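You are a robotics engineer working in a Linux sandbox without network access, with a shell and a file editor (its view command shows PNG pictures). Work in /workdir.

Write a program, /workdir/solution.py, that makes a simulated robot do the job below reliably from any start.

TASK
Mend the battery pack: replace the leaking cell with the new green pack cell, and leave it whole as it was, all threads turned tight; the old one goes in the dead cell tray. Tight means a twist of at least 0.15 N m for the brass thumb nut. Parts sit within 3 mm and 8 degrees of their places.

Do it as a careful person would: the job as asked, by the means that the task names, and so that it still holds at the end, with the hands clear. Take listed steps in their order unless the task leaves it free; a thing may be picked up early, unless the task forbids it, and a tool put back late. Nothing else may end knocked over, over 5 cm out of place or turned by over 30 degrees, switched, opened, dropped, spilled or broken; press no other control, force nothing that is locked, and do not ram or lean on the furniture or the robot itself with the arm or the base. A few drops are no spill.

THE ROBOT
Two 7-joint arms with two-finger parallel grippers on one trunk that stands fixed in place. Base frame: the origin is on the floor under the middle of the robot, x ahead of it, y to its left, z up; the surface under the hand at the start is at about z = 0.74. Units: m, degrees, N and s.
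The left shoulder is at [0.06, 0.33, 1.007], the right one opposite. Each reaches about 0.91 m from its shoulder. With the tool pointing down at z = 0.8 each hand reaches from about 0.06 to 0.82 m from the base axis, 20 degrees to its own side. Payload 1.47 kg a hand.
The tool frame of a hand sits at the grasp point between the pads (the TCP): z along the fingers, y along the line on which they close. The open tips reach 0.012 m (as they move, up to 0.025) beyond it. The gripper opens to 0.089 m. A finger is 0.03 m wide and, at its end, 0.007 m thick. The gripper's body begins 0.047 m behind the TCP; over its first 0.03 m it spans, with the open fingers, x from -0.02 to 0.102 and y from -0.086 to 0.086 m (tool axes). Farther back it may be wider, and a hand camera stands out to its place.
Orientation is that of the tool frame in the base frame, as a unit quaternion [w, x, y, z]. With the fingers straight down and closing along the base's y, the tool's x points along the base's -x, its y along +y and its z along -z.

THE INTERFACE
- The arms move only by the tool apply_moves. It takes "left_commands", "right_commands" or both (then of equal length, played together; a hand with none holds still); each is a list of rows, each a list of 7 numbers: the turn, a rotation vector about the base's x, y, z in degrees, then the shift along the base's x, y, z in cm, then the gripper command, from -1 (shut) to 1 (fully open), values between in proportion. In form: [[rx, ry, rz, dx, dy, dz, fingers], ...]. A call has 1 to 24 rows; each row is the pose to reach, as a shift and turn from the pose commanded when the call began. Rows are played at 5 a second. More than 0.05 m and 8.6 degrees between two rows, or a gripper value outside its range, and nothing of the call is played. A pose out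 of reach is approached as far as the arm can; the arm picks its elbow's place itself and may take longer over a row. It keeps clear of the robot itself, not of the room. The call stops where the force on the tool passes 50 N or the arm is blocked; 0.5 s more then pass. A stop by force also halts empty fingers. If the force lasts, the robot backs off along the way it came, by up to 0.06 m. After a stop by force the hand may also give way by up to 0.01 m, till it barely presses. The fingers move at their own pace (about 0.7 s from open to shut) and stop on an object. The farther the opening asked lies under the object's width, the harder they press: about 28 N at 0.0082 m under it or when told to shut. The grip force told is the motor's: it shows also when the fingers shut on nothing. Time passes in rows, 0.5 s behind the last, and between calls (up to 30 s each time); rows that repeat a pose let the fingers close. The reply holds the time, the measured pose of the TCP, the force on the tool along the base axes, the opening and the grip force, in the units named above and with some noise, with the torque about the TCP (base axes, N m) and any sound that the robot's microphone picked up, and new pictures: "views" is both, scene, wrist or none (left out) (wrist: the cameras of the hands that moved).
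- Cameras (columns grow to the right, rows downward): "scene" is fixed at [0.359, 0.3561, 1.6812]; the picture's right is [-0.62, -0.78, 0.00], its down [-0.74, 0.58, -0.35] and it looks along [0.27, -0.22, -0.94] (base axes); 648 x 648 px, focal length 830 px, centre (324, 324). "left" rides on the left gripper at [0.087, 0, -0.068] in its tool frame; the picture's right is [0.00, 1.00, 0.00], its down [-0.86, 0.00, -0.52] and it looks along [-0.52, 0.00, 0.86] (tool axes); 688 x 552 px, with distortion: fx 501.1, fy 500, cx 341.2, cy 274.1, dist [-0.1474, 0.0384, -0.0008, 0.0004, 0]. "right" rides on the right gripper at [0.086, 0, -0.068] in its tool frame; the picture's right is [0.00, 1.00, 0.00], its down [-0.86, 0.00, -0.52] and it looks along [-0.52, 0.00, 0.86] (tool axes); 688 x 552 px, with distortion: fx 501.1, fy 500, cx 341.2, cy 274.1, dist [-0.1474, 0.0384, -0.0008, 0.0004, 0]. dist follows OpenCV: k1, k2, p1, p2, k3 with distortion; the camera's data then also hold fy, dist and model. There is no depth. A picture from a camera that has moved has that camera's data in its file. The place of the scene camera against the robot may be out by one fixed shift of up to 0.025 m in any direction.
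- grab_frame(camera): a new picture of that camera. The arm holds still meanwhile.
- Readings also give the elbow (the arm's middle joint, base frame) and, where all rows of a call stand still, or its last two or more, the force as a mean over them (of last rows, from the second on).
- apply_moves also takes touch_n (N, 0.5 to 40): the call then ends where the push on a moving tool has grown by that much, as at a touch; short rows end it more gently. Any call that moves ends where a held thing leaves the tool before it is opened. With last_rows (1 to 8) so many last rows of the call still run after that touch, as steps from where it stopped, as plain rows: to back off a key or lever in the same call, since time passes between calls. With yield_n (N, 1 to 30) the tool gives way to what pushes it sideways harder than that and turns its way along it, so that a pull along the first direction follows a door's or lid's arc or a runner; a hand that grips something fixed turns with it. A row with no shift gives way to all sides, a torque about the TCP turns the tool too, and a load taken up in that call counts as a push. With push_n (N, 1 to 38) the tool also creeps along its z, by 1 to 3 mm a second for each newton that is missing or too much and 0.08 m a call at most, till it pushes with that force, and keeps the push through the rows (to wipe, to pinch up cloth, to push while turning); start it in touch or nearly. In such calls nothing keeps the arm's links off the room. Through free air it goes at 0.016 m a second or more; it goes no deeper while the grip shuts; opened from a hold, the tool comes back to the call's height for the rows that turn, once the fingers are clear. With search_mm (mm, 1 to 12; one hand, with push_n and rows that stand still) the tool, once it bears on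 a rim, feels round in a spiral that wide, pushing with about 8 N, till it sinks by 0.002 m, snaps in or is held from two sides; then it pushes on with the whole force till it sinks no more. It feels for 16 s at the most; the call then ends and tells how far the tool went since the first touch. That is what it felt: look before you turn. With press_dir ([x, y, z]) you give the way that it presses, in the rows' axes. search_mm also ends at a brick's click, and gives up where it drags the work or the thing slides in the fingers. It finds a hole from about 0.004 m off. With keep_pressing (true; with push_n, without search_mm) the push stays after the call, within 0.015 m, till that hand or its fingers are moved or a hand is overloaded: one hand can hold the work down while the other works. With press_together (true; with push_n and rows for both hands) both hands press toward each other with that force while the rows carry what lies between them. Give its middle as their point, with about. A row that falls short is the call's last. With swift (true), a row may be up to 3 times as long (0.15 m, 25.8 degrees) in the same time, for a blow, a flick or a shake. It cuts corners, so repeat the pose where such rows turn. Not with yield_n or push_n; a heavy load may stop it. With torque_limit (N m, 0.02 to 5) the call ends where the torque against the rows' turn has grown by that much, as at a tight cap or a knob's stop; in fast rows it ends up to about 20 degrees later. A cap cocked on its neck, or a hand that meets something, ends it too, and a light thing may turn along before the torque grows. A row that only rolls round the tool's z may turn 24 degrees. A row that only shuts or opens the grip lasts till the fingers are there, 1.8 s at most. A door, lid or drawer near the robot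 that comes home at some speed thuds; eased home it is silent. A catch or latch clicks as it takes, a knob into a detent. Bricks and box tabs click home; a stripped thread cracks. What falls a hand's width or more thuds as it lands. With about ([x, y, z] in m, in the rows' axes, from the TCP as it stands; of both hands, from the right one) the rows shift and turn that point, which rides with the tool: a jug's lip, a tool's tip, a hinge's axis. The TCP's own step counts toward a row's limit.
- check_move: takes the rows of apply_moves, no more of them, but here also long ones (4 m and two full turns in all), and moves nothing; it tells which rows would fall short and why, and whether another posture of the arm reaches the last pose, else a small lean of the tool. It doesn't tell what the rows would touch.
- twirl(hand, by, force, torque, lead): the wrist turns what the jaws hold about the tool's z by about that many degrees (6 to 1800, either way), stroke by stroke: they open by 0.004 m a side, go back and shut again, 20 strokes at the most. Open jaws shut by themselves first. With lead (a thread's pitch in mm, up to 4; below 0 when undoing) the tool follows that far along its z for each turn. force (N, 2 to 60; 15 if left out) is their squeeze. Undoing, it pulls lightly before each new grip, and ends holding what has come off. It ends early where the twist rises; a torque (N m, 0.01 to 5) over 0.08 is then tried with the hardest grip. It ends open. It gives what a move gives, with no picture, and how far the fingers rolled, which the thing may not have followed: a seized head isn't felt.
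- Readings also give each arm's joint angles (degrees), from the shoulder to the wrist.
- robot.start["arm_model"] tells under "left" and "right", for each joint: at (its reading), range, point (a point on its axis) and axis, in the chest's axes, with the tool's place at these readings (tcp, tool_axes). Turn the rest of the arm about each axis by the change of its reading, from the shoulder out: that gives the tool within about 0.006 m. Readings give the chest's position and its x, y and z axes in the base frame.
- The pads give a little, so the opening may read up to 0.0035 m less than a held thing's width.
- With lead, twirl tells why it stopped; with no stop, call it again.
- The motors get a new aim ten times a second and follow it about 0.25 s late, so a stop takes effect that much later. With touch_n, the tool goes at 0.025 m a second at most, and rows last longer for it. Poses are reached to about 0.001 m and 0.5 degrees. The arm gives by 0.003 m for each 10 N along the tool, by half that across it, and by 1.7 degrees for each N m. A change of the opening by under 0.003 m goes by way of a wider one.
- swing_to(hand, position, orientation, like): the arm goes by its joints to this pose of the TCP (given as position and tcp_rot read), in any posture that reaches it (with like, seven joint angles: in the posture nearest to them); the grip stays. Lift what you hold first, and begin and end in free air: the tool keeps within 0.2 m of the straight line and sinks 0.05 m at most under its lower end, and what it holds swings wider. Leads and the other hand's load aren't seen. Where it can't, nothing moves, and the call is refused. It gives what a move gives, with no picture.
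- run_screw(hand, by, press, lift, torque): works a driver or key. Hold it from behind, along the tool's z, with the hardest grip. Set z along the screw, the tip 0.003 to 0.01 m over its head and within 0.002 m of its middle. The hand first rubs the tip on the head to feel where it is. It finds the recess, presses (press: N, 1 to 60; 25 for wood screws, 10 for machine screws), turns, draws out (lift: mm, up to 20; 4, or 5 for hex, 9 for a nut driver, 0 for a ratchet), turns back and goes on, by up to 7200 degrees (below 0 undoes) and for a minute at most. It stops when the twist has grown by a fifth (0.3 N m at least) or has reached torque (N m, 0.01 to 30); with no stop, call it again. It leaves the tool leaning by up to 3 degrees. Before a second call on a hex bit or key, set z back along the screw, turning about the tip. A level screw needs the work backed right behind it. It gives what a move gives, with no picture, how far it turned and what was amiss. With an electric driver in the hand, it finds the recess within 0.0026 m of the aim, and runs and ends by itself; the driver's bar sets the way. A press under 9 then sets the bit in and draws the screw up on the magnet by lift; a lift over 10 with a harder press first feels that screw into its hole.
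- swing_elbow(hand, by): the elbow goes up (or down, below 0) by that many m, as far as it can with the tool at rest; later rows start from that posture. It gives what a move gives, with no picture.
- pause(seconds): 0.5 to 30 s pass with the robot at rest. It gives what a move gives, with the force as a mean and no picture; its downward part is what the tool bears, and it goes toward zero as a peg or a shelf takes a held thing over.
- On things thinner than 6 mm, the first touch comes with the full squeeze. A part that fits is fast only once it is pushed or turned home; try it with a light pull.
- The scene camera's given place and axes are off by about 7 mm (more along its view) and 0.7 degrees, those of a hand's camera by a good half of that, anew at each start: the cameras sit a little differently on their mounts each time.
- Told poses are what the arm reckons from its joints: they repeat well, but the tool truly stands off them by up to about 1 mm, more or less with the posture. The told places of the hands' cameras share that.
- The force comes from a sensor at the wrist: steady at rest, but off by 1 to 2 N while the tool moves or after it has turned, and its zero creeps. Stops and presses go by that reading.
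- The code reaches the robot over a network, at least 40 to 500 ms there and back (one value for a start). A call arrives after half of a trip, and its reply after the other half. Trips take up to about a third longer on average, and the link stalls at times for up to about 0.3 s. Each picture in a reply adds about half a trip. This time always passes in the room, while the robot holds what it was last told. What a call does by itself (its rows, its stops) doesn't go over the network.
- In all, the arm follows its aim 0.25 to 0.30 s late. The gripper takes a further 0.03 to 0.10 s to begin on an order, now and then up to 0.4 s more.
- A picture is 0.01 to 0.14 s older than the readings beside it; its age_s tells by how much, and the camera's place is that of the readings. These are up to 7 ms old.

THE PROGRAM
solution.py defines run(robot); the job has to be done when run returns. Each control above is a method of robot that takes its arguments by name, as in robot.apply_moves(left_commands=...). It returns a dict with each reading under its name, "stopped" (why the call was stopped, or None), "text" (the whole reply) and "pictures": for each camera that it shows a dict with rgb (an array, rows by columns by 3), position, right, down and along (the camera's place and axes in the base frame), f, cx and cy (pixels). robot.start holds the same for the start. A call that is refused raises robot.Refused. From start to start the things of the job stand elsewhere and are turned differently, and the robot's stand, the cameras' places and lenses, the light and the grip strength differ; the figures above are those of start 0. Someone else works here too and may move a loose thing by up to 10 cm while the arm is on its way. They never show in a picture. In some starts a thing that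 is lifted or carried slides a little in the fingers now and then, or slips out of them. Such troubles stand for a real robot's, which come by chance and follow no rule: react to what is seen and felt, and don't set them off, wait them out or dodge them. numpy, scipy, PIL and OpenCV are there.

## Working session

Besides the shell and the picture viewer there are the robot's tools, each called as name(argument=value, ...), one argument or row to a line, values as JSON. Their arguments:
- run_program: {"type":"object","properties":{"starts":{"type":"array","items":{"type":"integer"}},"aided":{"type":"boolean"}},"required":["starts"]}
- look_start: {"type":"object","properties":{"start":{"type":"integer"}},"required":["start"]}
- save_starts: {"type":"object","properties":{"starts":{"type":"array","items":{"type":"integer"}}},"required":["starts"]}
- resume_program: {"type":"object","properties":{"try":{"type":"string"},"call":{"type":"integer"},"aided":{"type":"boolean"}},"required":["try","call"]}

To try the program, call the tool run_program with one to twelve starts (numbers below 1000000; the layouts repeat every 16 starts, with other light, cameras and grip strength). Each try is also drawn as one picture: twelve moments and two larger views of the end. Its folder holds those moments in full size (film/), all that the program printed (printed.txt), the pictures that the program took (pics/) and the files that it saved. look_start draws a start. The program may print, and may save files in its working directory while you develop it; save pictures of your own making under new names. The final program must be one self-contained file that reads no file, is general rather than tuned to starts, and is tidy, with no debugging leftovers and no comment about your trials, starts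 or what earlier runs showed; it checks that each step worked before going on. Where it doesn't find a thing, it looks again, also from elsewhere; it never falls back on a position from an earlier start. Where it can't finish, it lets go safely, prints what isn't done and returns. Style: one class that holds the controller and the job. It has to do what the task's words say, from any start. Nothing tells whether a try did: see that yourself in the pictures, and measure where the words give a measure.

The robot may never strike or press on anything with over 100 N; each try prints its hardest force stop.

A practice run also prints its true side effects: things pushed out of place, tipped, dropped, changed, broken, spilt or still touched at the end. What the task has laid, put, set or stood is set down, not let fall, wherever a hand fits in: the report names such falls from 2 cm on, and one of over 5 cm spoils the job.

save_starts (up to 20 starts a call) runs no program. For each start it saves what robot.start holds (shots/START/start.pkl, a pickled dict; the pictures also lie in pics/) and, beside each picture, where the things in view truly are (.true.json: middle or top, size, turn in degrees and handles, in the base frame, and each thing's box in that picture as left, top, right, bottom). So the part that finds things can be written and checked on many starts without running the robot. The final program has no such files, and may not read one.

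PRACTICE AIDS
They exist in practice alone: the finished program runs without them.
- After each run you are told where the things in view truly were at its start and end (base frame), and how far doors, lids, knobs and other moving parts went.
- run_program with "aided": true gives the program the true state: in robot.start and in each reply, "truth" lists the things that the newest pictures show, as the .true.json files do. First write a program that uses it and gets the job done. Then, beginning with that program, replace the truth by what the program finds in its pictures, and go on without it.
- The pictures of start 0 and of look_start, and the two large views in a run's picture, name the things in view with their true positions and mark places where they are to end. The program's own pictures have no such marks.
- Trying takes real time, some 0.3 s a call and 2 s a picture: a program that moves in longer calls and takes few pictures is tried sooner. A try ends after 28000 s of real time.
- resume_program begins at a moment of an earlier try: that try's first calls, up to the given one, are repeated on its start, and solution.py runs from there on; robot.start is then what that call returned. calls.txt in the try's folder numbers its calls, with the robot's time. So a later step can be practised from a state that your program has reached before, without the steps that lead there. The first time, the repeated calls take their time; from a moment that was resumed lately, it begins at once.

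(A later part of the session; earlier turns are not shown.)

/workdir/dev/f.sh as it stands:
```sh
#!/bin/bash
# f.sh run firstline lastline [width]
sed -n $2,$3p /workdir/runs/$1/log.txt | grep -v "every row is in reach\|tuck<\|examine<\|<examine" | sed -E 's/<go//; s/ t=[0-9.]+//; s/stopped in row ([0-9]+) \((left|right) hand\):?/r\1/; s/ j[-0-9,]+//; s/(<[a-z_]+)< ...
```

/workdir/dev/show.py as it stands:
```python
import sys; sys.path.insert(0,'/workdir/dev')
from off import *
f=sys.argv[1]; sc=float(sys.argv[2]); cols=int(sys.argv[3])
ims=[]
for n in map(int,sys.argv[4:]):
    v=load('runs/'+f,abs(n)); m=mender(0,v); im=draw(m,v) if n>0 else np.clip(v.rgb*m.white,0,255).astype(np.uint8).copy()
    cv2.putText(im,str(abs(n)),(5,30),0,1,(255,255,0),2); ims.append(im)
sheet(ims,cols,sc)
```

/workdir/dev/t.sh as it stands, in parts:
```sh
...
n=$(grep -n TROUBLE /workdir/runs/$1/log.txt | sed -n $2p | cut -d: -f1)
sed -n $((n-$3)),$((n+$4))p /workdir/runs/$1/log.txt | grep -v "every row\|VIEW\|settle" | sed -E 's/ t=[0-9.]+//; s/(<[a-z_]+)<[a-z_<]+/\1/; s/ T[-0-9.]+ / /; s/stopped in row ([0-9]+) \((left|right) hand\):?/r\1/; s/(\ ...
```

```bash
cd /workdir; sed -n 404,424p runs/034_start32/log.txt | grep -v "every row" | cut -c1-330; python dev/show.py 034_start32 0.6 3 -50 -51 -52 -14 -15 -16
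```

```text
   locate thumb nut v[50] [0.7459 0.4414 0.7475 | -77.2 2.3 -178.8] 52 ['0.90/1.00/35'] [([0.746, 0.44, 0.747], 167.0, 180), ([0.517, 0.137, 0.809], -111.0, 0)]
242 t=575.4 tuck<move<travel<examine swing_elbow['left', -0.014140614089676599] l[0.7399 0.2206 1.0700 | -179.9 26.8 0.0] F[-0.1, -0.7, -0.1] T0.09 w0.06 sw43 j56,40,-70,78,43,60,-12 cpu6.7
243 t=578.2 move<travel<examine<search [9] l[0.7622 0.4508 1.0705 | -150.4 20.0 -0.2] F[0.0, -0.6, -0.1] T0.06 w0.06 sw51 j22,50,-65,53,43,78,4
244 t=580.1 move<travel<examine<search [6] l[0.7620 0.4498 0.9473 | -149.9 19.9 -0.0] F[-0.1, -0.7, 0.2] T0.06 w0.06 sw51 j31,55,-66,73,50,61,-1
245 VIEW 51 examine<search<retrace<take_off
246 t=582.2 move<travel<examine<search [3] l[0.7458 0.4213 0.9413 | -149.9 20.0 0.0] F[-0.2, -0.5, -0.2] T0.04 w0.06 sw50 j38,53,-68,80,49,58,-1
247 t=583.5 tuck<move<travel<examine swing_elbow['left', -0.03938813620016519] l[0.7456 0.4210 0.9408 | -149.9 20.0 0.0] F[0.0, -0.5, 0.2] T0.05 w0.06 sw66 j41,64,-82,79,65,67,-6
248 t=588.0 move<travel<examine<search [19] l[0.7463 0.4220 0.9421 | 89.8 -0.2 -1.8] F[-0.4, 0.4, -0.2] T0.01 w0.06 sw55 j14,62,-63,44,53,91,-114
249 t=589.6 move<travel<examine<search [2] l[0.7459 0.4200 0.9400 | 90.2 -0.3 -1.9] F[-0.1, -0.2, -0.1] T0.01 w0.06 sw55 j16,62,-63,46,53,90,-114
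250 t=590.7 move<travel<examine<search [2] l[0.7452 0.4209 0.9409 | 90.2 -0.3 -1.9] F[-0.3, 0.0, -0.3] T0.01 w0.06 sw55 j16,62,-63,46,53,90,-114
251 VIEW 52 examine<search<retrace<take_off
252 t=597.0 move<travel<examine<search [24] l[0.7457 0.4207 0.9406 | -107.1 16.0 3.8] F[-0.4, -0.2, 0.0] T0.01 w0.06 sw74 j35,69,-85,65,61,80,42
253 t=598.4 tuck<move<travel<examine swing_elbow['left', 0.050191614965733614] l[0.7454 0.4205 0.9409 | -107.3 16.0 3.8] F[-0.3, -0.3, -0.2] T0.02 w0.06 sw51 j31,56,-64,67,39,70,49
254 t=600.3 move<travel<examine<search [6] l[0.7455 0.4212 0.9402 | -73.1 19.4 5.5] F[-0.6, 0.1, -0.5] T-0.01 w0.06 sw59 j24,65,-67,47,37,85,88
255 t=601.6 tuck<move<travel<examine swing_elbow['left', 0.009342821879768547] l[0.7455 0.4212 0.9406 | -73.1 19.3 5.5] F[-0.8, 0.1, -0.4] T-0.03 w0.06 sw58 j23,64,-66,47,36,85,88
256 t=602.9 move<travel<examine<search [3] l[0.7441 0.4459 0.9433 | -73.0 21.4 6.1] F[-2.4, -16.6, -7.6] T0.44 w0.06 sw58 j23,64,-66,49,35,83,86
257 t=604.1 move<travel<examine<search [2] l[0.7451 0.4457 0.9436 | -72.8 21.2 6.7] F[-5.1, -33.0, -15.5] T0.92 w0.06 sw58 j23,64,-66,49,35,82,86
258 t=605.1 move<travel<examine<search [2] l[0.7452 0.4494 0.9454 | -71.5 22.4 8.0] F[-1.0, -1.6, -0.9] T0.04 w0.06 sw58 j24,64,-67,51,33,81,88 STOP stopped in row 2 (left hand): the force on the tool passed its limit at 55 N (the readings are from after the stop); the commanded pose is now the measured one
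TROUBLE stopped in row 2 (left hand): the force on the tool passed its limit at 55 N (the readings are from after the stop); the commanded pose is now the measured one
259 t=606.3 tuck<move<recover<recover swing_elbow['left', 0.017357901680440227] l[0.7452 0.4443 0.9438 | -73.2 20.6 6.5] F[-0.4, -1.2, -0.7] T0.0 w0.06 sw45 j20,59,-53,50,23,80,90
260 t=608.3 move<recover<recover<go [6] l[0.7444 0.4499 0.9912 | -70.8 22.2 9.9] F[-0.7, -1.1, -0.8] T0.01 w0.06 sw46 j20,57,-55,48,21,82,92
```

View /workdir/tmp/v.png

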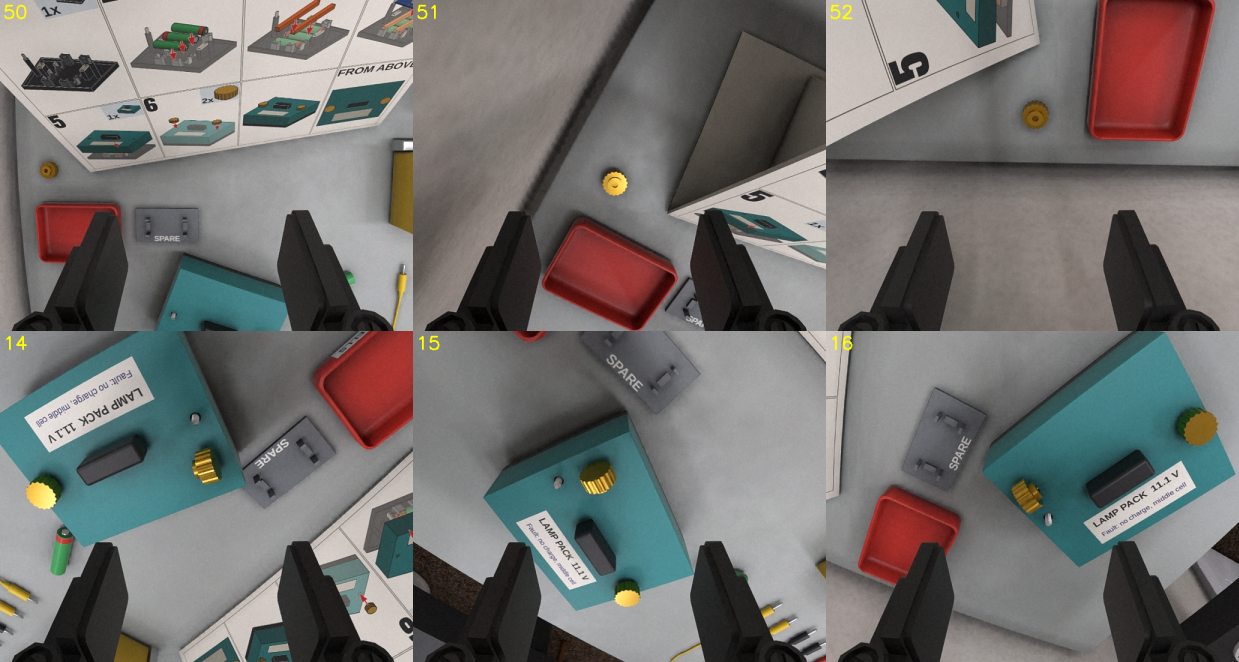

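```bash
cd /workdir; grep -n "TROUBLE\|INJECT\|MADE ROOM" runs/034_start38/log.txt | cut -c1-220; n=$(grep -n "INJECT hem" runs/034_start38/log.txt | tail -1 | cut -d: -f1); dev/f.sh 034_start38 $n $((n+150)) 190
```

```text
300:INJECT hem thumb nut [0.042 0.04  0.043 0.042 0.039 0.042 0.037 0.043]
391:MADE ROOM for thumb nut
565:INJECT hem clamp bar [0.023 0.026 0.037 0.038 0.038 0.036 0.035 0.036]
691:MADE ROOM for clamp bar
830:TROUBLE something is in the way of the clamp bar
856:TROUBLE something is in the way of the clamp bar
884:TROUBLE something is in the way of the clamp bar
912:TROUBLE something is in the way of the clamp bar
938:TROUBLE something is in the way of the clamp bar
966:TROUBLE something is in the way of the clamp bar
992:TROUBLE something is in the way of the clamp bar
1019:TROUBLE something is in the way of the clamp bar
INJECT hem clamp bar [0.023 0.026 0.037 0.038 0.038 0.036 0.035 0.036]
389 move<travel [14] l[0.3506 0.2803 0.8695 | -125.2 -0.2 -0.2] F[-0.2, 0.3, -0.1] T0.02 w0.0099 sw26 cpu1.4
391 move<travel [15, 8] l[0.3499 0.2806 0.8029 | -125.2 -0.1 0.5] F[0.2, 0.2, 0.3] T0.0 w0.0099 sw25
392 VIEW 49 set_down<park
   gauge clamp bar v49 [-0.0012 0.0004 -0.0286 | 0.0 -0.3 -0.0] d[-1.1 -0.5 -0.7] sup 0.70 score 29/28
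393 move<settle [2] l[0.3502 0.2790 0.8042 | -125.6 0.4 -0.0] F[0.1, -0.1, -0.2] T0.0 w0.0099 sw25 cpu1.0
394 move<creep [6, 2.5] l[0.3495 0.2791 0.7825 | -125.6 0.4 -0.2] F[0.2, 0.1, -0.1] T-0.01 w0.0099 sw20
395 feel<set_down [22, 2.5] l[0.3500 0.2794 0.7794 | -125.6 0.4 -0.0] F[0.2, 0.0, 0.8] T-0.01 w0.0099 sw19 STOP r5 
396 fingers<release [2] l[0.3499 0.2794 0.7793 | -125.3 0.3 -0.1] F[-0.2, -0.1, 0.0] T-0.01 w0.0168 sw19
398 move<set_down [4] l[0.3495 0.2797 0.8200 | -125.3 0.1 -0.2] F[-0.1, -0.3, 0.0] T-0.01 w0.0168 sw33
399 fingers<reach_for [2] l[0.3496 0.2796 0.8200 | -125.3 0.1 -0.2] F[-0.1, -0.1, -0.1] T-0.01 w0.0261 sw33
   chose [0.4769 0.2692 0.8121 | -125.4 0.0 0.0] [0.015  0.0125]
401 move<travel [3] l[0.3499 0.2792 0.8689 | -125.3 0.1 -0.1] F[-0.3, -0.1, -0.2] T0.01 w0.0261 sw39
402 move<travel [6] l[0.4769 0.2697 0.8770 | -125.4 0.1 -0.2] F[0.2, -0.5, -0.1] T0.0 w0.0261 sw23
403 VIEW 50 look<reach_for
   fit pack(table) v[50] [0.4389 0.2174 0.7401 | -125.1 0.0 0.0] sup 0.67 seen 0.80 d [0.0002 -0.0010 0.0000 | 0.3 0.0 0.0]
404 move<settle [2] l[0.4754 0.2696 0.8774 | -125.3 -0.4 0.2] F[-0.3, -0.4, -0.1] T0.0 w0.0261 sw22
405 move<creep [15, 2.5] l[0.4757 0.2694 0.8125 | -125.1 -0.1 0.1] F[0.1, 0.0, 0.3] T0.0 w0.0261 sw22
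406 VIEW 51 look<reach_for
   fit pack(table) v[51] [0.4364 0.2147 0.7401 | -125.4 0.0 0.0] sup 0.59 seen 0.58 d [0.0036 -0.0005 0.0000 | -0.3 0.0 0.0]
408 move<reach_for [4] l[0.4756 0.2694 0.8780 | -125.1 0.1 0.1] F[0.1, 0.1, -0.3] T-0.01 w0.0261 sw27
409 move<travel [2] l[0.4739 0.2673 0.8767 | -125.1 -0.1 0.1] F[0.2, 0.0, -0.2] T-0.01 w0.0261 sw27
410 VIEW 52 look<reach_for
   fit pack(table) v[52] [0.4388 0.2163 0.7401 | -124.6 0.0 0.0] sup 0.56 seen 0.80 d [-0.0027 0.0010 0.0000 | 0.8 0.0 0.0]
411 move<settle [2] l[0.4749 0.2683 0.8770 | -125.1 -0.1 0.1] F[-0.2, 0.3, -0.1] T-0.02 w0.0261 sw27
412 move<creep [14, 2.5] l[0.4747 0.2695 0.8117 | -124.6 0.0 0.0] F[0.1, 0.0, 0.1] T0.02 w0.0261 sw26
413 VIEW 53 look<reach_for
   fit pack(table) v[53] [0.4377 0.2162 0.7401 | -125.4 0.0 0.0] sup 0.44 seen 0.58 d [0.0007 -0.0008 0.0000 | -0.8 0.0 0.0]
414 move<settle [2] l[0.4750 0.2685 0.8130 | -125.1 0.4 -0.5] F[-0.1, 0.1, 0.0] T0.01 w0.0261 sw26
415 move<settle [2] l[0.4752 0.2679 0.8114 | -125.6 -0.2 0.2] F[0.0, 0.1, 0.0] T0.01 w0.0261 sw26
416 move<settle [2] l[0.4749 0.2689 0.8125 | -125.6 -0.2 0.2] F[0.2, 0.0, 0.0] T0.01 w0.0261 sw26
417 load<grip pause[0.5] l[0.4750 0.2689 0.8125 | -125.6 -0.2 0.2] F[0.2, 0.0, -0.1] T0.01 w0.0261 sw26
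418 fingers<grip [2] l[0.4748 0.2690 0.8125 | -125.0 -0.2 0.2] F[-0.2, 0.7, -0.2] T0.04 w0.0099 sw26
419 move<slide [10] l[0.4484 0.2897 0.8125 | -125.0 -0.2 0.3] F[1.5, 0.4, -0.1] T0.05 w0.0096 sw23
420 fingers<slide [2] l[0.4483 0.2891 0.8122 | -125.2 -0.1 0.1] F[0.2, -0.3, 0.0] T0.01 w0.0264 sw24
421 move<slide [4] l[0.4481 0.2888 0.8771 | -125.2 -0.1 0.1] F[0.0, 0.1, -0.4] T0.01 w0.0264 sw29
422 fingers<search [2] l[0.4481 0.2888 0.8771 | -125.2 -0.1 0.1] F[0.2, 0.1, -0.3] T0.01 w0.0603 sw29
   fit pack(table) v[54] [0.1426 0.2926 0.7401 | -176.5 0.0 0.0] sup 0.02 seen 0.43 d [0.1106 -0.2509 0.0000 | -51.1 0.0 0.0]
   fit pack(table) v[54] [0.1444 0.2924 0.7401 | -90.1 0.0 0.0] sup 0.00 seen 0.16 d [0.1097 -0.2494 0.0000 | 35.3 0.0 0.0]
   fit pack(table) v[54] [0.1442 0.2964 0.7401 | 1.6 0.0 0.0] sup 0.01 seen 0.42 d [0.1065 -0.2520 0.0000 | 127.0 0.0 0.0]
   fit pack(table) v[54] [0.1444 0.2924 0.7401 | 89.9 0.0 0.0] sup 0.00 seen 0.16 d [0.1097 -0.2494 0.0000 | -144.7 0.0 0.0]
   fit pack(table) v[54] [0.4181 0.2187 0.7401 | 65.8 0.0 0.0] sup 0.33 seen 1.00 d [0.0112 0.0163 0.0000 | -168.8 0.0 0.0]
   fit pack(table) v[54] [0.4075 0.2257 0.7401 | 155.1 0.0 0.0] sup 0.28 seen 1.00 d [0.0117 0.0037 0.0000 | -79.5 0.0 0.0]
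   fit pack(table) v[54] [0.4180 0.2185 0.7401 | -114.3 0.0 0.0] sup 0.34 seen 1.00 d [0.0114 0.0164 0.0000 | 11.1 0.0 0.0]
   fit pack(table) v[54] [0.4069 0.2253 0.7401 | -24.3 0.0 0.0] sup 0.36 seen 1.00 d [0.0123 0.0034 0.0000 | 101.1 0.0 0.0]
   fit pack(table) v[54] [0.4069 0.2253 0.7401 | -24.3 0.0 0.0] sup 0.37 seen 1.00 d [0.0123 0.0034 0.0000 | 101.1 0.0 0.0]
   fit pack(table) v[54] [0.4069 0.2254 0.7401 | 155.7 0.0 0.0] sup 0.36 seen 1.00 d [0.0122 0.0033 0.0000 | -78.9 0.0 0.0]
   fit pack(table) v[54] [0.4180 0.2185 0.7401 | -114.3 0.0 0.0] sup 0.34 seen 1.00 d [0.0113 0.0164 0.0000 | 11.1 0.0 0.0]
   fit pack(table) v[54] [0.4181 0.2188 0.7401 | 65.7 0.0 0.0] sup 0.34 seen 1.00 d [0.0111 0.0163 0.0000 | -168.9 0.0 0.0]
   fit pack(table) v[55] [0.4210 0.2256 0.7401 | 65.7 0.0 0.0] sup 0.25 seen 1.00 d [0.0039 0.0147 0.0000 | -168.9 0.0 0.0]
   fit pack(table) v[55] [0.4194 0.2166 0.7401 | 147.5 0.0 0.0] sup 0.24 seen 1.00 d [0.0121 0.0186 0.0000 | -87.1 0.0 0.0]
   fit pack(table) v[55] [0.4212 0.2260 0.7401 | -114.2 0.0 0.0] sup 0.27 seen 1.00 d [0.0035 0.0146 0.0000 | 11.2 0.0 0.0]
   fit pack(table) v[55] [0.4184 0.2150 0.7401 | -32.4 0.0 0.0] sup 0.23 seen 1.00 d [0.0140 0.0187 0.0000 | 93.0 0.0 0.0]
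   fit pack(table) v[55] [0.4237 0.2322 0.7401 | -114.2 0.0 0.0] sup 0.74 seen 1.00 d [-0.0030 0.0131 0.0000 | 11.2 0.0 0.0]
   fit pack(table) v[55] [0.4237 0.2322 0.7401 | 65.8 0.0 0.0] sup 0.71 seen 1.00 d [-0.0030 0.0131 0.0000 | -168.8 0.0 0.0]
   fit pack(table) v[55] [0.4237 0.2322 0.7401 | 65.8 0.0 0.0] sup 0.71 seen 1.00 d [-0.0030 0.0131 0.0000 | -168.8 0.0 0.0]
   fit pack(table) v[55] [0.4237 0.2322 0.7401 | -114.2 0.0 0.0] sup 0.74 seen 1.00 d [-0.0030 0.0131 0.0000 | 11.2 0.0 0.0]
   locate clamp bar v[56, 57, 58] [0.3581 0.2751 0.7461 | 57.4 -0.5 0.0] 16 ['0.86/0.87/157'] [([0.341, 0.28, 0.745], 149.0, 0), ([0.358, 0.275, 0.745], 148.0, 90)]
437 fingers<reach_for [2] l[0.3611 0.2633 0.9397 | 119.7 0.0 0.0] F[0.3, 0.0, -0.2] T0.0 w0.0264 sw29 cpu6.5
   chose [0.3974 0.1738 0.8121 | 65.8 0.0 0.0] [0.0149 0.0147]
440 move<travel [9] l[0.3972 0.1741 0.8767 | 65.9 0.1 0.1] F[0.2, -0.1, -0.1] T0.0 w0.0264 sw23
441 VIEW 59 look<reach_for
   fit pack(table) v[59] [0.4239 0.2339 0.7401 | -114.1 0.0 0.0] sup 0.61 seen 0.80 d [-0.0017 -0.0005 0.0000 | 0.2 0.0 0.0]
442 move<settle [2] l[0.3978 0.1757 0.8771 | 66.1 0.2 -0.0] F[0.0, -0.2, 0.1] T0.01 w0.0264 sw23
444 move<creep [15, 2.5] l[0.3980 0.1754 0.8116 | 66.1 0.1 0.1] F[0.1, 0.2, -0.1] T-0.01 w0.0264 sw29
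445 VIEW 60 look<reach_for
   fit pack(table) v[60] [0.4246 0.2352 0.7401 | -114.3 0.0 0.0] sup 0.61 seen 0.57 d [-0.0015 0.0001 0.0000 | -0.2 0.0 0.0]
446 move<settle [2] l[0.3979 0.1765 0.8118 | 65.6 -0.3 0.3] F[-0.1, 0.1, 0.1] T-0.01 w0.0264 sw29
447 load<grip pause[0.5] l[0.3979 0.1764 0.8118 | 65.6 -0.3 0.3] F[-0.1, 0.3, 0.0] T-0.01 w0.0264 sw29
448 fingers<grip [2] l[0.3975 0.1764 0.8118 | 65.6 -0.2 0.4] F[-1.4, 0.3, 0.1] T-0.01 w0.0099 sw29
449 move<slide [10] l[0.4276 0.1580 0.8119 | 65.7 -0.3 0.2] F[-1.4, -0.3, -0.1] T0.02 w0.0096 sw30
450 fingers<slide [2] l[0.4276 0.1580 0.8119 | 65.7 -0.3 0.2] F[-0.1, 0.5, 0.3] T-0.01 w0.0264 sw30
451 move<slide [4] l[0.4268 0.1586 0.8774 | 65.7 -0.3 0.1] F[0.0, 0.7, -0.3] T0.0 w0.0264 sw33
452 fingers<search [2] l[0.4268 0.1586 0.8773 | 65.7 -0.3 0.1] F[-0.2, 0.0, 0.0] T0.0 w0.0603 sw33
   fit pack(table) v[61] [0.4433 0.2310 0.7401 | 77.8 0.0 0.0] sup 0.35 seen 1.00 d [-0.0084 -0.0151 0.0000 | -168.0 0.0 0.0]
   fit pack(table) v[61] [0.4393 0.2310 0.7401 | 167.9 0.0 0.0] sup 0.16 seen 0.99 d [-0.0067 -0.0188 0.0000 | -77.9 0.0 0.0]
   fit pack(table) v[61] [0.4433 0.2310 0.7401 | -102.2 0.0 0.0] sup 0.35 seen 1.00 d [-0.0084 -0.0151 0.0000 | 12.1 0.0 0.0]
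   fit pack(table) v[61] [0.4393 0.2311 0.7401 | -12.2 0.0 0.0] sup 0.18 seen 0.99 d [-0.0068 -0.0188 0.0000 | 102.0 0.0 0.0]
   fit pack(table) v[61] [0.4430 0.2292 0.7401 | -102.2 0.0 0.0] sup 0.32 seen 1.00 d [-0.0066 -0.0147 0.0000 | 12.0 0.0 0.0]
   fit pack(table) v[61] [0.4431 0.2301 0.7401 | 77.8 0.0 0.0] sup 0.31 seen 1.00 d [-0.0074 -0.0149 0.0000 | -168.0 0.0 0.0]
   fit pack(table) v[61] [0.4432 0.2304 0.7401 | 77.8 0.0 0.0] sup 0.33 seen 1.00 d [-0.0078 -0.0150 0.0000 | -168.0 0.0 0.0]
   fit pack(table) v[61] [0.4429 0.2290 0.7401 | -102.2 0.0 0.0] sup 0.33 seen 1.00 d [-0.0063 -0.0147 0.0000 | 12.0 0.0 0.0]
   fit pack(table) v[62] [0.4403 0.2177 0.7401 | 77.8 0.0 0.0] sup 0.84 seen 1.00 d [0.0050 -0.0124 0.0000 | -168.0 0.0 0.0]
   fit pack(table) v[62] [0.4245 0.2078 0.7401 | 167.7 0.0 0.0] sup 0.30 seen 1.00 d [0.0205 -0.0228 0.0000 | -78.1 0.0 0.0]
   fit pack(table) v[62] [0.4403 0.2177 0.7401 | -102.2 0.0 0.0] sup 0.88 seen 1.00 d [0.0050 -0.0124 0.0000 | 12.0 0.0 0.0]
   fit pack(table) v[62] [0.4244 0.2077 0.7401 | -12.3 0.0 0.0] sup 0.30 seen 1.00 d [0.0206 -0.0228 0.0000 | 101.9 0.0 0.0]
   fit pack(table) v[62] [0.4404 0.2177 0.7401 | -102.3 0.0 0.0] sup 0.86 seen 1.00 d [0.0049 -0.0123 0.0000 | 12.0 0.0 0.0]
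   fit pack(table) v[62] [0.4404 0.2177 0.7401 | 77.7 0.0 0.0] sup 0.82 seen 1.00 d [0.0050 -0.0123 0.0000 | -168.0 0.0 0.0]
   fit pack(table) v[62] [0.4404 0.2177 0.7401 | 77.7 0.0 0.0] sup 0.82 seen 1.00 d [0.0050 -0.0123 0.0000 | -168.0 0.0 0.0]
   fit pack(table) v[62] [0.4404 0.2177 0.7401 | -102.3 0.0 0.0] sup 0.86 seen 1.00 d [0.0049 -0.0123 0.0000 | 12.0 0.0 0.0]
   locate clamp bar v[63, 64, 65] [0.3574 0.2754 0.7469 | 57.4 -0.4 0.0] 16 ['0.82/1.00/170'] [([0.341, 0.28, 0.745], 149.0, 0), ([0.357, 0.275, 0.745], 142.0, 90)]
MADE ROOM for clamp bar
== STEP 8 find the leaking cell call 466
468 move<travel [6] l[0.4406 0.2162 0.8800 | -75.3 0.0 0.0] F[-0.3, 0.3, -0.3] T0.0 w0.0603 sw30
469 VIEW 66 inspect_cells
   fit pack(table) v[66] [0.4404 0.2179 0.7401 | -102.1 0.0 0.0] sup 0.86 seen 0.92 d [-0.0002 -0.0001 0.0000 | 0.1 0.0 0.0]
   share 0.38
   share 0.00
   share 0.94
   share 0.00
   share 0.64
   share 0.00
   share 0.42
   share 0.00
   share 0.94
== STEP 9 put the leaking cell in the tray call 469
470 move<travel [4] l[0.4353 0.2376 0.9401 | -74.7 0.0 0.0] F[0.0, 0.2, -0.1] T0.0 w0.0603 sw34
471 VIEW 67 look<hold_down
   fit pack(table) v[67] [0.4404 0.2178 0.7401 | -102.2 0.0 0.0] sup 0.84 seen 1.00 d [0.0000 -0.0000 0.0000 | -0.0 0.0 0.0]
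   chose [0.4404 0.2178 0.7834 | -102.2 0.0 0.0] [0.0149 0.0146]
475 fingers<hold_down [2] l[0.4353 0.2375 0.9400 | -74.7 0.0 -0.2] F[0.3, 0.0, -0.2] T0.0 w0.0223 sw34
476 move<travel [5] l[0.4402 0.2176 0.9034 | -102.0 0.1 0.1] F[-0.2, 0.4, -0.1] T0.0 w0.0223 sw25
```

```bash
cd /workdir; grep -n "TROUBLE\|INJECT\|MADE ROOM" runs/034_start36/log.txt | cut -c1-220; n=$(grep -n "fell short" runs/034_start36/log.txt | head -1 | cut -d: -f1); sed -n $((n-22)),$((n+62))p runs/034_start36/log.txt | sed -E 's/ t=[0-9.]+//; s/(<[a-z_]+)<[a-z_<]+/\1/' | cut -c1-330
```

```text
322:INJECT hem thumb nut [0.024 0.035 0.03  0.042 0.023 0.023 0.042 0.042]
380:TROUBLE the thumb nut is not where it was
443:MADE ROOM for thumb nut
498:TROUBLE the right hand fell short of its goal
514:TROUBLE the right hand fell short of its goal
631:TROUBLE the right hand fell short of its goal
647:TROUBLE the right hand fell short of its goal
684:INJECT hem clamp bar [0.019 0.009 0.037 0.025 0.042 0.044 0.053 0.055]
788:MADE ROOM for clamp bar
1210:TROUBLE the thumb nut is not where it was
297 move<creep [6, 2.5] l[0.6109 0.1299 0.8285 | -180.0 -0.6 -0.1] F[-0.5, 0.1, -1.1] T0.0 w0.016 sw33 j60,44,-51,95,38,60,-3
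298 feel<set_down [22, 2.5] l[0.6119 0.1303 0.8149 | -180.0 -0.6 -0.1] F[0.1, 0.0, -0.7] T-0.02 w0.016 sw33 j59,45,-49,96,39,59,-4 STOP stopped in row 14 (left hand):
299 fingers<release [2] l[0.6111 0.1300 0.8149 | -180.0 -0.6 -0.1] F[0.2, 0.1, 0.0] T0.0 w0.0365 sw32 j59,45,-49,96,39,59,-4
300 move<set_down [4] l[0.6112 0.1303 0.8551 | -180.0 -0.6 -0.1] F[0.8, -0.4, -0.2] T0.0 w0.0365 sw32 j60,41,-51,94,35,63,-2
== STEP 5 take off the board call 300
301 move<travel [2] l[0.6110 0.1302 0.8705 | -180.0 -0.6 -0.1] F[0.4, 0.0, 0.1] T-0.01 w0.0365 sw31 j60,40,-52,94,34,64,-1
302 tuck<move swing_elbow['left', -0.05583485602102712] l[0.6112 0.1300 0.8700 | -180.0 -0.5 -0.1] F[0.3, -0.2, -0.5] T-0.01 w0.0365 sw56 j71,57,-75,91,57,77,-12
303 move<travel [8] l[0.4927 0.2645 0.9256 | 180.0 0.2 -0.1] F[0.4, 0.0, 0.0] T0.0 w0.0365 sw51 j95,47,-101,124,48,74,-28
304 tuck<move swing_elbow['left', 0.06144923080867065] l[0.4927 0.2646 0.9253 | -180.0 0.0 -0.1] F[0.6, -0.1, 0.0] T0.0 w0.0365 sw28 j102,26,-100,126,29,62,-14
305 move<travel [3] l[0.4591 0.3035 0.9410 | 180.0 -0.1 0.1] F[0.0, -0.1, -0.4] T0.0 w0.0365 sw31 j111,30,-115,132,30,65,-21
306 VIEW 43 look<hold_down
   fit pack(table) v[43] [0.4381 0.3013 0.7406 | -91.0 0.0 0.0] sup 0.93 seen 1.00 d [0.0020 -0.0008 0.0000 | -0.2 0.0 0.0]
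307 check every row is in reach
   chose [0.4381 0.3013 0.8116 | -91.0 0.0 0.0] [-0.0006 -0.0006]
308 check every row is in reach
309 check every row is in reach
310 fingers<hold_down [2] l[0.4593 0.3033 0.9410 | -180.0 -0.1 0.0] F[0.0, -0.1, -0.1] T0.01 w0.0346 sw31 j111,30,-115,132,30,65,-21
311 move<travel [14] l[0.4382 0.3017 0.9316 | -91.0 0.2 -0.0] F[0.2, -0.2, -0.2] T-0.01 w0.0346 sw55 j103,52,-112,135,48,77,54
312 tuck<hold_down swing_elbow['left', 0.06909278112379309] l[0.4381 0.3018 0.9314 | -91.1 -0.0 -0.2] F[0.4, -0.4, 0.3] T-0.01 w0.0346 sw30 j120,30,-121,137,29,63,70
313 tuck<hold_down swing_elbow['left', -0.018181754060776014] l[0.4381 0.3017 0.9315 | -91.1 0.2 -0.0] F[0.4, -0.5, -0.4] T-0.02 w0.0346 sw37 j113,37,-117,136,35,67,64
314 move<hold_down [23] r[0.3043 0.2370 0.9128 | -90.3 -0.1 41.4] F[2.8, 2.6, -0.4] T-0.26 w0.0 j85,27,-8,98,-46,56,16
315 move<hold_down [2] r[0.3040 0.2367 0.9135 | -90.3 -0.1 41.4] F[2.8, 2.7, -0.8] T-0.27 w0.0 j85,27,-8,98,-46,56,16
TROUBLE the right hand fell short of its goal
316 move<recover [2] l[0.4380 0.3016 0.9315 | -91.1 0.0 0.0] F[-0.1, -0.5, 0.1] T-0.01 w0.0346 sw37 j113,37,-117,136,35,67,64
317 move<let_up [22] r[0.4199 -0.3603 1.0603 | -99.9 0.3 -0.2] F[2.8, 2.7, -0.4] T0.01 w0.0 j63,-41,-48,122,-29,88,-57
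318 tuck<move swing_elbow['left', 0.02317103161397594] l[0.4381 0.3016 0.9315 | -91.1 0.0 0.0] F[0.1, -0.7, -0.3] T-0.01 w0.0346 sw29 j120,30,-122,137,28,63,70
319 move<travel [2] l[0.4375 0.3213 0.9402 | -89.9 0.0 -0.2] F[0.0, -0.2, -0.3] T-0.01 w0.0346 sw29 j119,30,-123,136,28,64,68
320 VIEW 44 look<hold_down
   fit pack(table) v[44] [0.4387 0.3010 0.7406 | -91.1 0.0 0.0] sup 0.75 seen 1.00 d [0.0003 0.0006 0.0000 | -0.0 0.0 0.0]
321 check every row is in reach
   chose [0.4387 0.3010 0.8116 | -91.1 0.0 0.0] [0.0115 0.0111]
322 check every row is in reach
323 check every row is in reach
324 move<travel [2] l[0.4389 0.3013 0.9325 | -90.8 0.0 0.0] F[-0.1, -0.5, -0.1] T-0.01 w0.0346 sw29 j120,30,-122,137,28,63,70
325 tuck<hold_down swing_elbow['left', -0.020615460038842563] l[0.4391 0.3013 0.9325 | -90.8 0.0 0.0] F[0.2, -0.4, -0.2] T-0.01 w0.0346 sw37 j113,36,-116,136,35,67,65
326 move<hold_down [24] r[0.3124 0.1991 0.9230 | 102.9 -0.5 -38.8] F[2.4, 4.5, 0.3] T-0.33 w0.0 j-40,-43,105,118,14,29,144
327 move<hold_down [3] r[0.3055 0.2340 0.9143 | 93.4 0.4 -40.9] F[2.4, 3.6, -0.3] T-0.32 w0.0 j-51,-44,116,104,-1,40,165
328 move<hold_down [2] r[0.3052 0.2341 0.9146 | 93.5 0.4 -40.8] F[3.0, 3.5, 0.0] T-0.31 w0.0 j-50,-44,116,104,-1,40,165
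TROUBLE the right hand fell short of its goal
329 move<recover [2] l[0.4389 0.3015 0.9324 | -90.8 -0.0 -0.2] F[0.3, -0.6, -0.1] T0.0 w0.0346 sw37 j113,36,-116,136,35,67,65
330 move<let_up [24] r[0.4158 -0.3362 1.0539 | -106.6 -0.2 -1.9] F[3.2, 3.1, -0.2] T0.02 w0.0 j28,-25,-23,124,-9,81,-65
331 move<let_up [2] r[0.4194 -0.3600 1.0604 | -100.3 0.1 -0.2] F[3.0, 3.3, -0.3] T-0.01 w0.0 j28,-26,-26,124,-11,80,-74
332 tuck<move swing_elbow['left', 0.02328491298108461] l[0.4389 0.3013 0.9324 | -90.8 0.0 0.0] F[0.3, -0.7, -0.2] T-0.02 w0.0346 sw29 j120,30,-121,137,29,63,70
333 move<travel [2] l[0.4387 0.3206 0.9401 | -89.9 0.0 0.0] F[0.1, -0.5, -0.3] T0.0 w0.0346 sw29 j118,30,-123,136,28,64,68
334 VIEW 45 look<hold_down
   fit pack(table) v[45] [0.4386 0.3011 0.7406 | -91.0 0.0 0.0] sup 0.75 seen 1.00 d [-0.0001 -0.0000 0.0000 | 0.0 0.0 0.0]
335 check every row is in reach
   chose [0.4386 0.3011 0.8116 | -91.0 0.0 0.0] [ 0.015  -0.0006]
336 check every row is in reach
337 check every row is in reach
338 move<travel [2] l[0.4386 0.3015 0.9311 | -91.1 -0.1 0.1] F[0.4, -0.7, 0.0] T0.0 w0.0346 sw29 j120,30,-122,137,28,63,70
339 tuck<hold_down swing_elbow['left', -0.020280003602352503] l[0.4388 0.3010 0.9319 | -91.1 -0.1 0.1] F[0.5, -0.5, -0.1] T-0.01 w0.0346 sw37 j113,37,-117,136,36,67,64
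340 move<hold_down [21] r[0.3166 0.1677 0.8960 | 135.3 -0.0 -49.8] F[3.4, 4.2, -0.1] T-0.05 w0.0 j126,29,-60,116,176,-5,-52
341 move<hold_down [6] r[0.3753 0.2281 0.8053 | 135.0 0.0 -49.9] F[3.7, 4.2, 0.3] T-0.04 w0.0 j106,49,-43,100,157,2,-25
342 move<creep [8, 2.5] r[0.3860 0.2377 0.7743 | 135.1 0.1 -50.0] F[0.1, 0.2, -0.3] T0.0 w0.0 j105,56,-43,96,154,4,-19
343 feel<hold_down [15, 3] r[0.3860 0.2377 0.7685 | 135.1 0.1 -50.0] F[-0.1, -0.1, 0.8] T-0.02 w0.0 j105,57,-43,96,155,4,-19 STOP stopped in row 8 (right hand):
344 hold_down<pick_up [6, 30, [0, 0, -1], True] r[0.3866 0.2381 0.7680 | 134.9 -0.1 -50.8] F[-9.2, -10.8, 31.2] T0.04 w0.0 j106,58,-45,96,156,5,-18
345 check every row is in reach
   chose [0.4386 0.3011 0.8116 | -91.0 0.0 0.0] [ 0.015  -0.0006]
346 move<travel [3] l[0.4392 0.3020 0.8759 | -91.1 -0.1 0.1] F[0.5, -0.9, -0.2] T0.0 w0.0346 sw34 j108,33,-107,141,39,57,63
347 VIEW 46 look<reach_for
   fit pack(table) v[46] [0.4384 0.3015 0.7406 | -91.1 0.0 0.0] sup 0.77 seen 0.94 d [-0.0004 -0.0003 0.0000 | -0.1 0.0 0.0]
348 move<settle [2] l[0.4383 0.3009 0.8770 | -91.1 0.0 0.2] F[0.2, -0.8, 0.0] T-0.01 w0.0346 sw34 j108,33,-107,141,39,57,63
349 move<creep [15, 2.5] l[0.4381 0.3018 0.8117 | -91.0 -0.1 0.1] F[-0.2, -0.1, -0.5] T0.0 w0.0346 sw28 j96,28,-89,144,42,44,62
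350 VIEW 47 look<reach_for
   fit pack(table) v[47] [0.4387 0.3016 0.7406 | -91.0 0.0 0.0] sup 0.67 seen 0.71 d [-0.0000 0.0003 0.0000 | 0.0 0.0 0.0]
351 load<grip pause[0.5] l[0.4381 0.3019 0.8118 | -91.1 0.0 0.2] F[0.0, 0.1, -0.4] T0.0 w0.0346 sw28 j96,28,-89,144,42,44,62
352 fingers<grip [2] l[0.4386 0.3017 0.8110 | -91.1 -0.0 -0.3] F[0.8, 2.6, -0.4] T-0.05 w0.0221 sw28 j95,28,-88,144,42,44,62
353 feel<pick_up [17, 20] l[0.4383 0.3011 0.8316 | -90.6 -0.0 -0.3] F[0.1, -0.2, 0.1] T0.0 w0.0221 sw30 j100,29,-96,143,41,48,63 HEARD pop
354 load<pick_up pause[0.5] l[0.4384 0.3011 0.8317 | -90.6 -0.0 -0.3] F[0.1, -0.1, -0.1] T0.01 w0.0221 sw30 j100,29,-96,143,41,48,63
355 move<pick_up [4] l[0.4379 0.3013 0.8631 | -90.6 -0.0 -0.3] F[-0.3, -0.1, 0.0] T0.01 w0.0221 sw32 j107,31,-104,142,38,54,64
356 let_up<pick_up [9] r[0.3863 0.2380 0.7945 | 135.0 0.1 -49.8] F[-0.1, 0.0, -0.1] T-0.02 w0.0 j104,53,-42,96,152,2,-18
357 move<let_up [6] r[0.3161 0.1679 0.8961 | 134.9 0.1 -50.0] F[-0.1, 0.0, 0.2] T-0.03 w0.0 j130,32,-60,117,152,-4,-23
358 move<let_up [21] r[0.4200 -0.3600 1.0599 | -99.8 0.1 -0.1] F[-0.4, -1.0, -0.4] T-0.02 w0.0 j63,-41,-48,122,-29,88,-56
359 VIEW 48 park<park
   gauge board v48 [-0.0004 0.0005 -0.0338 | -0.2 0.2 0.1] d[-0.6  0.5  0.6] sup 0.93 score 114/114
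360 check every row is in reach
   chose [0.3705 0.4613 0.7680 | -150.0 -0.2 0.0] [0.0345 0.0345 0.0343 0.0342]
361 tuck<move swing_elbow['left', -0.09147448119647301] l[0.4393 0.3017 0.8622 | -90.6 -0.0 -0.3] F[-0.3, -0.7, 0.2] T0.01 w0.0221 sw58 j98,56,-101,139,59,72,50
362 move<travel [13] l[0.3756 0.4492 0.8704 | -145.3 -0.2 -0.1] F[-0.1, 0.2, 0.3] T0.01 w0.0221 sw39 j92,40,-115,149,43,59,-20
363 tuck<move swing_elbow['left', -0.029824838350176082] l[0.3754 0.4490 0.8702 | -145.3 -0.2 -0.1] F[-0.1, 0.2, -0.2] T0.02 w0.0221 sw49 j87,48,-111,148,50,65,-25
364 move<travel [2] l[0.3700 0.4615 0.8707 | -150.5 -0.2 -0.1] F[-0.4, 0.1, -0.4] T0.0 w0.0221 sw46 j86,46,-112,148,48,64,-31
365 move<travel [2] l[0.3702 0.4614 0.8574 | -149.9 0.1 0.0] F[-0.2, 0.0, 0.0] T0.01 w0.0221 sw46 j85,46,-109,149,50,61,-32
366 move<travel [12, 8] l[0.3709 0.4608 0.8032 | -149.9 -0.1 0.1] F[0.3, 0.0, -0.4] T0.0 w0.0221 sw41 j78,41,-96,151,57,51,-34
367 VIEW 49 set_down<park
```

```bash
cd /workdir; grep -h TROUBLE runs/0[12]*/log.txt runs/03*/log.txt 2>/dev/null | sed -E 's/[0-9]+/N/g' | cut -c1-110 | sort | uniq -c | sort -rn | head -40; grep -l "the pack is not where\|tray is not where" runs/*/log.txt; cat dev/devclass.py | head -150
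```

```text
     37 TROUBLE something is in the way of the clamp bar
     29 TROUBLE the thumb nut slipped out of the fingers
     24 TROUBLE the clamp bar slipped out of the fingers
     16 TROUBLE the thumb nut is nowhere to be seen
     15 TROUBLE the right hand fell short of its goal
     15 TROUBLE in recover the right hand fell short of its goal
     15 TROUBLE in recover stopped in row N (left hand): the arm was blocked (arm near the other arm); the commanded p
     13 TROUBLE the pack is not where it was
     12 TROUBLE in recover the pack is nowhere to be seen
     11 TROUBLE the left hand fell short of its goal
     10 TROUBLE the thumb nut is not where it was
     10 TROUBLE the cover slipped out of the fingers
      7 TROUBLE the new cell slipped out of the fingers
      7 TROUBLE the new cell is not where it was
      7 TROUBLE the fingers missed the thumb nut
      7 TROUBLE something is in the way of the leaking cell
      6 TROUBLE the board slipped out of the fingers
      6 TROUBLE stopped in row N (left hand): the arm was blocked (forearm on something outside); the commanded pose i
      6 TROUBLE something is in the way of the thumb nut
      5 TROUBLE the leaking cell slipped out of the fingers
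      5 TROUBLE something is in the way of the new cell
      4 TROUBLE the board does not come off
      4 TROUBLE in recover stopped in row N (left hand): the force on the tool passed its limit at N N (the readings a
      3 TROUBLE the thumb nut does not come off
      3 TROUBLE the clamp bar is not where it was
      2 TROUBLE there is no room to set the clamp bar down
      2 TROUBLE the thumb nut does not go into its place
      2 TROUBLE the new cell does not sit in its place
      2 TROUBLE the cover is not where it was
      2 TROUBLE the board is not where it was
      2 TROUBLE stopped in row N (left hand): the force on the tool passed its limit at N N (the readings are from aft
      2 TROUBLE stopped in row N (left hand): the arm was blocked (hand on something outside); the commanded pose is n
      2 TROUBLE something is in the way of the hand
      1 TROUBLE the thumb nut does not sit in its place
      1 TROUBLE the thumb nut does not get tight
      1 TROUBLE the leaking cell does not come off
      1 TROUBLE the cover does not go into its place
      1 TROUBLE the cover does not come off
      1 TROUBLE the clamp bar does not come off
      1 TROUBLE stopped in row N (left hand): the arm was blocked; the commanded pose is now the measured one
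runs/022_start0/log.txt
runs/023_start0/log.txt
runs/023_start10/log.txt
runs/023_start3/log.txt
runs/023_start6/log.txt
runs/024_start2/log.txt
runs/026_start1/log.txt
runs/026_start11/log.txt
runs/026_start14/log.txt
runs/026_start6/log.txt
runs/026_start9/log.txt
import pickle, time, traceback, os, sys, zlib


def fmt(pose):
    f = figures(pose)
    return f'[{f[0]:.4f} {f[1]:.4f} {f[2]:.4f} | {f[3]:.1f} {f[4]:.1f} {f[5]:.1f}]'


DROPS, SHARE, CHANCE, SEED = 2, 0.9, 0.2, 2

HEMS = 0.45


class Dev(PackMender):
    def __init__(self, robot):
        if 'arm_model' not in robot.start:
            robot.start['arm_model'] = {'left': None}
            robot.start.setdefault('chest position', [0, 0, 1.0071])
        super().__init__(robot)
        self.log = open('log.txt', 'w', buffering=1)
        self.calls = 0
        self.shots = 0
        self.cpu = time.process_time()
        self.rng = np.random.default_rng(int(robot.start['pictures']['left']['rgb'][::50, ::50].sum() if robot.start.get('pictures', {}).get('left') else 0) + int(abs(np.sum(robot.start['right_joint angles']) * 1000 + np.sum(robot.start['left_joint angles']) * 77)) + SEED)
        self.drops = DROPS * (self.rng.random() < SHARE)
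        self.fuse = None
        self.quiet = False
        self.hems = ['thumb nut', 'clamp bar'] if self.rng.random() < HEMS else []
        if self.hems:
            self.drops = 0
        self.say('cwd', os.getcwd(), 'hems', self.hems, 'drops', self.drops)

    def park(self):
        part = self.held
        if part.name not in self.hems or not (part is self.nuts[1] or part is self.bars[1]):
            return super().park()
        self.hems.remove(part.name)
        self.gauge(self.snap())
        gap = 0.055 if part.colour == 'brass' else 0.045
        poses, shifts = [], []
        for (axis, half), sign, flip in product(((0, 0.077), (1, 0.064)), (-1, 1), (0, 180)):
            way = sign * np.eye(2)[axis]
            poses.append(self.base.place @ frame(*way * (half + gap), 0, 90 * (axis == 0) + flip) @ inv(part.place))
            shifts.append(way * (gap - (0.015 if part.colour == 'brass' else 0.01)))
        poses = np.array(poses)
        merits = self.merit(self.field(self.others([part])), poses, self.body(part.opening, (part, part.place)))
        merits += np.minimum(self.clearance(self.distances(~self.ground)[None], poses, np.zeros((1, 3))), 0.04)
        best = int(np.argmax(merits))
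        self.say('INJECT hem', part.name, merits.round(3))
        self.set_down(poses[best])
        part.place = frame(*part.place[:2, 3], self.table, self.yaw(part.place))
        self.slide(self.base.place @ frame(*shifts[best]))
        part.lost = True

    def make_room(self, part):
        before = self.calls
        super().make_room(part)
        if self.calls > before:
            self.say('MADE ROOM for', part.name)

    def take(self, thing):
        super().take(thing)
        self.fuse = self.rng.uniform(0.025, 0.28) if self.drops > 0 and self.rng.random() < CHANCE else None

    def play(self, steps, side='left', **options):
        if self.held and self.fuse is not None and side == 'left' and not options:
            way = np.cumsum(norm(np.diff([(0, 0, 0)] + [shift for _, shift in steps], axis=0), axis=1))
            if way[-1] > self.fuse:
                at = int(np.argmax(way > self.fuse))
                rows = self.rows(steps, side)[:at + 3]
                for row in rows[at:]:
                    row[6] = (self.held.width + 0.004) / FULL_OPENING * 2 - 1
                self.say('INJECT', self.held.name, fmt(self.pose(self.held)))
                self.drops, self.fuse = self.drops - 1, None
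                self.call('apply_moves', left_commands=rows)
                return super().play([((0, 0, 0), (0, 0, 0))] * 3)
            self.fuse -= way[-1]
        return super().play(steps, side, **options)

    def locate(self, part, views):
        self.quiet, self.fits = True, []
        pose = super().locate(part, views)
        self.quiet = False
        best = sorted(self.fits, key=lambda fit: -fit.score)[:1]
        self.say(f'   locate {part.name} v{[v.number for v in views]}', 'None' if pose is None else fmt(pose @ frame(*part.middle)), len(self.fits),
                 [f'{fit.support:.2f}/{fit.seen:.2f}/{fit.score:.0f}' for fit in best], self.truth(part))
        self.fits = []
        return pose

    def truth(self, part):
        name = {'cover': 'battery pack cover', 'thumb nut': 'brass thumb nut', 'board': 'protection board', 'clamp bar': 'cell clamp bar', 'new cell': 'green pack cell'}.get(part.name, part.name)
        return [(t['centre'], t['yaw'], t['tilt']) for t in self.reading.get('truth') or [] if t['name'] == name and 'centre' in t]

    def gauge(self, view):
        self.quiet, self.fits, before = True, [], self.held.place
        super().gauge(view)
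        self.quiet = False
        self.say(f'   gauge {self.held.name} v{view.number} {fmt(self.held.place)} d{((self.held.place - before)[:3, 3] * 1000).round(1)} sup {self.fits[0].support:.2f} score {self.fits[0].score:.0f}/{max(f.score for f in self.fits[1:]):.0f}')
        self.fits = []

    def say(self, *words):
        print(*words, file=self.log)

    def who(self):
        names, f = [], sys._getframe(2)
        while f and len(names) < 5:
            if f.f_code.co_name not in ('call', 'play', '<genexpr>', '<listcomp>', 'run', 'snap', 'fit', 'persist', 'mend', 'wrapped', '<module>', '_run_code', '_run_module_as_main'):
                names.append(f.f_code.co_name)
            f = f.f_back
        return '<'.join(names[:4])

    def call(self, control, **arguments):
        spent = time.process_time() - self.cpu
        try:
            reply = super().call(control, **arguments)
        except self.robot.Refused as error:
            self.say('REFUSED', control, error)
            raise
        self.cpu = time.process_time()
        self.calls += 1
        side = 'right' if 'right_commands' in arguments and 'left_commands' not in arguments else 'left'
        opts = {k: (len(v) if 'commands' in k else v) for k, v in arguments.items()}
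        r = self.reading
        if control == 'check_move':
            self.say(f'{self.calls} check', reply['text'][:300].replace('\n', ' | '))
        elif control != 'grab_frame':
            self.say(f"{self.calls} t={r['time_s']} {self.who()} {control if control != 'apply_moves' else ''}{list(opts.values())} {side[0]}{fmt(self.hand(side))} F{r[side + '_force']} T{r[side + '_torque'][2]} w{r[side + '_grip_width']}"
                     + (f' sw{self.elbows([self.hand()])[0][0]:.0f}' if side == 'left' else '') + ' j' + ','.join(f'{a:.0f}' for a in r[side + '_joint angles']) + (f' cpu{spent:.1f}' if spent > 1 else '')
                     + (f" HEARD {reply['heard']}" if reply.get('heard') else '') + (f" STOP {reply['stopped'][:(30 if 'asked' in reply['stopped'] else 200)]}" if reply.get('stopped') else ''))
        return reply

    def snap(self):
        view = super().snap()
        self.shots += 1
        view.number = self.shots
        meta = {k: v for k, v in vars(view).items() if k not in ('rgb', 'mixes')}
        meta.update(truth=self.reading.get('truth'), hand=self.hand(), call=self.calls, state=self.state(small=True))
        os.makedirs('v', exist_ok=True)
        pickle.dump(meta, open(f'v/{self.shots:03d}.pkl', 'wb'))
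        cv2.imwrite(f'v/{self.shots:03d}.png', view.rgb[..., ::-1].astype(np.uint8))
        self.say(f'{self.calls} VIEW {self.shots} {self.who()}')
        return view

    def fit(self, things, views, slack, *args, **options):
        before = self.pose(things[0]) if things[0].on else None
        result = super().fit(things, views, slack, *args, **options)
        if self.quiet:
            self.fits.append(result)
            return result
        self.say(f"   fit {things[0].name}({things[0].on}) v{[v.number for v in views]} {fmt(result.pose)} sup {result.support:.2f} seen {result.seen:.2f}",
```

```bash
cd /workdir; for r in 026_start1 026_start11 026_start14 026_start6 026_start9; do echo == $r; grep -n "STEP\|TROUBLE" runs/$r/log.txt | grep -B1 -A1 "pack is not where" | cut -c1-120; n=$(grep -n "pack is not where" runs/$r/log.txt | head -1 | cut -d: -f1); sed -n $((n-1)),$((n+40))p runs/$r/log.txt | grep "fit pack" | awk '$0 ~ /sup 0\.[6-9]/ || NR==1' | head -3 | cut -c1-170; done; echo; for r in $(grep -l "new cell is not where" runs/*/log.txt); do echo $r; done; ls runs/034_start36; cat runs/034_start36/printed.txt | head
```

```text
== 026_start1
== 026_start11
== 026_start14
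== 026_start6
== 026_start9

runs/023_start3/log.txt
runs/024_start4/log.txt
runs/028_start16/log.txt
runs/029_start22/log.txt
runs/034_start39/log.txt
calls.txt
film
film.png
log.txt
pics
printed.txt
solution.py
state00_0.bin
state01_45.bin
state02_45.bin
state03_119.bin
state04_271.bin
state05_300.bin
state06_372.bin
state07_412.bin
state08_537.bin
state09_540.bin
state10_591.bin
state11_622.bin
state12_653.bin
state13_684.bin
state14_716.bin
state15_745.bin
state16_845.bin
state17_939.bin
state18_967.bin
state19_982.bin
v
Trying to take off the thumb nut: the thumb nut is not where it was
Trying to take off the board: the right hand fell short of its goal
Trying to take off the board: the right hand fell short of its goal
Trying to take off the clamp bar: the right hand fell short of its goal
Trying to take off the clamp bar: the right hand fell short of its goal
Trying to tighten the thumb nut: the thumb nut is not where it was
The pack is mended.
```

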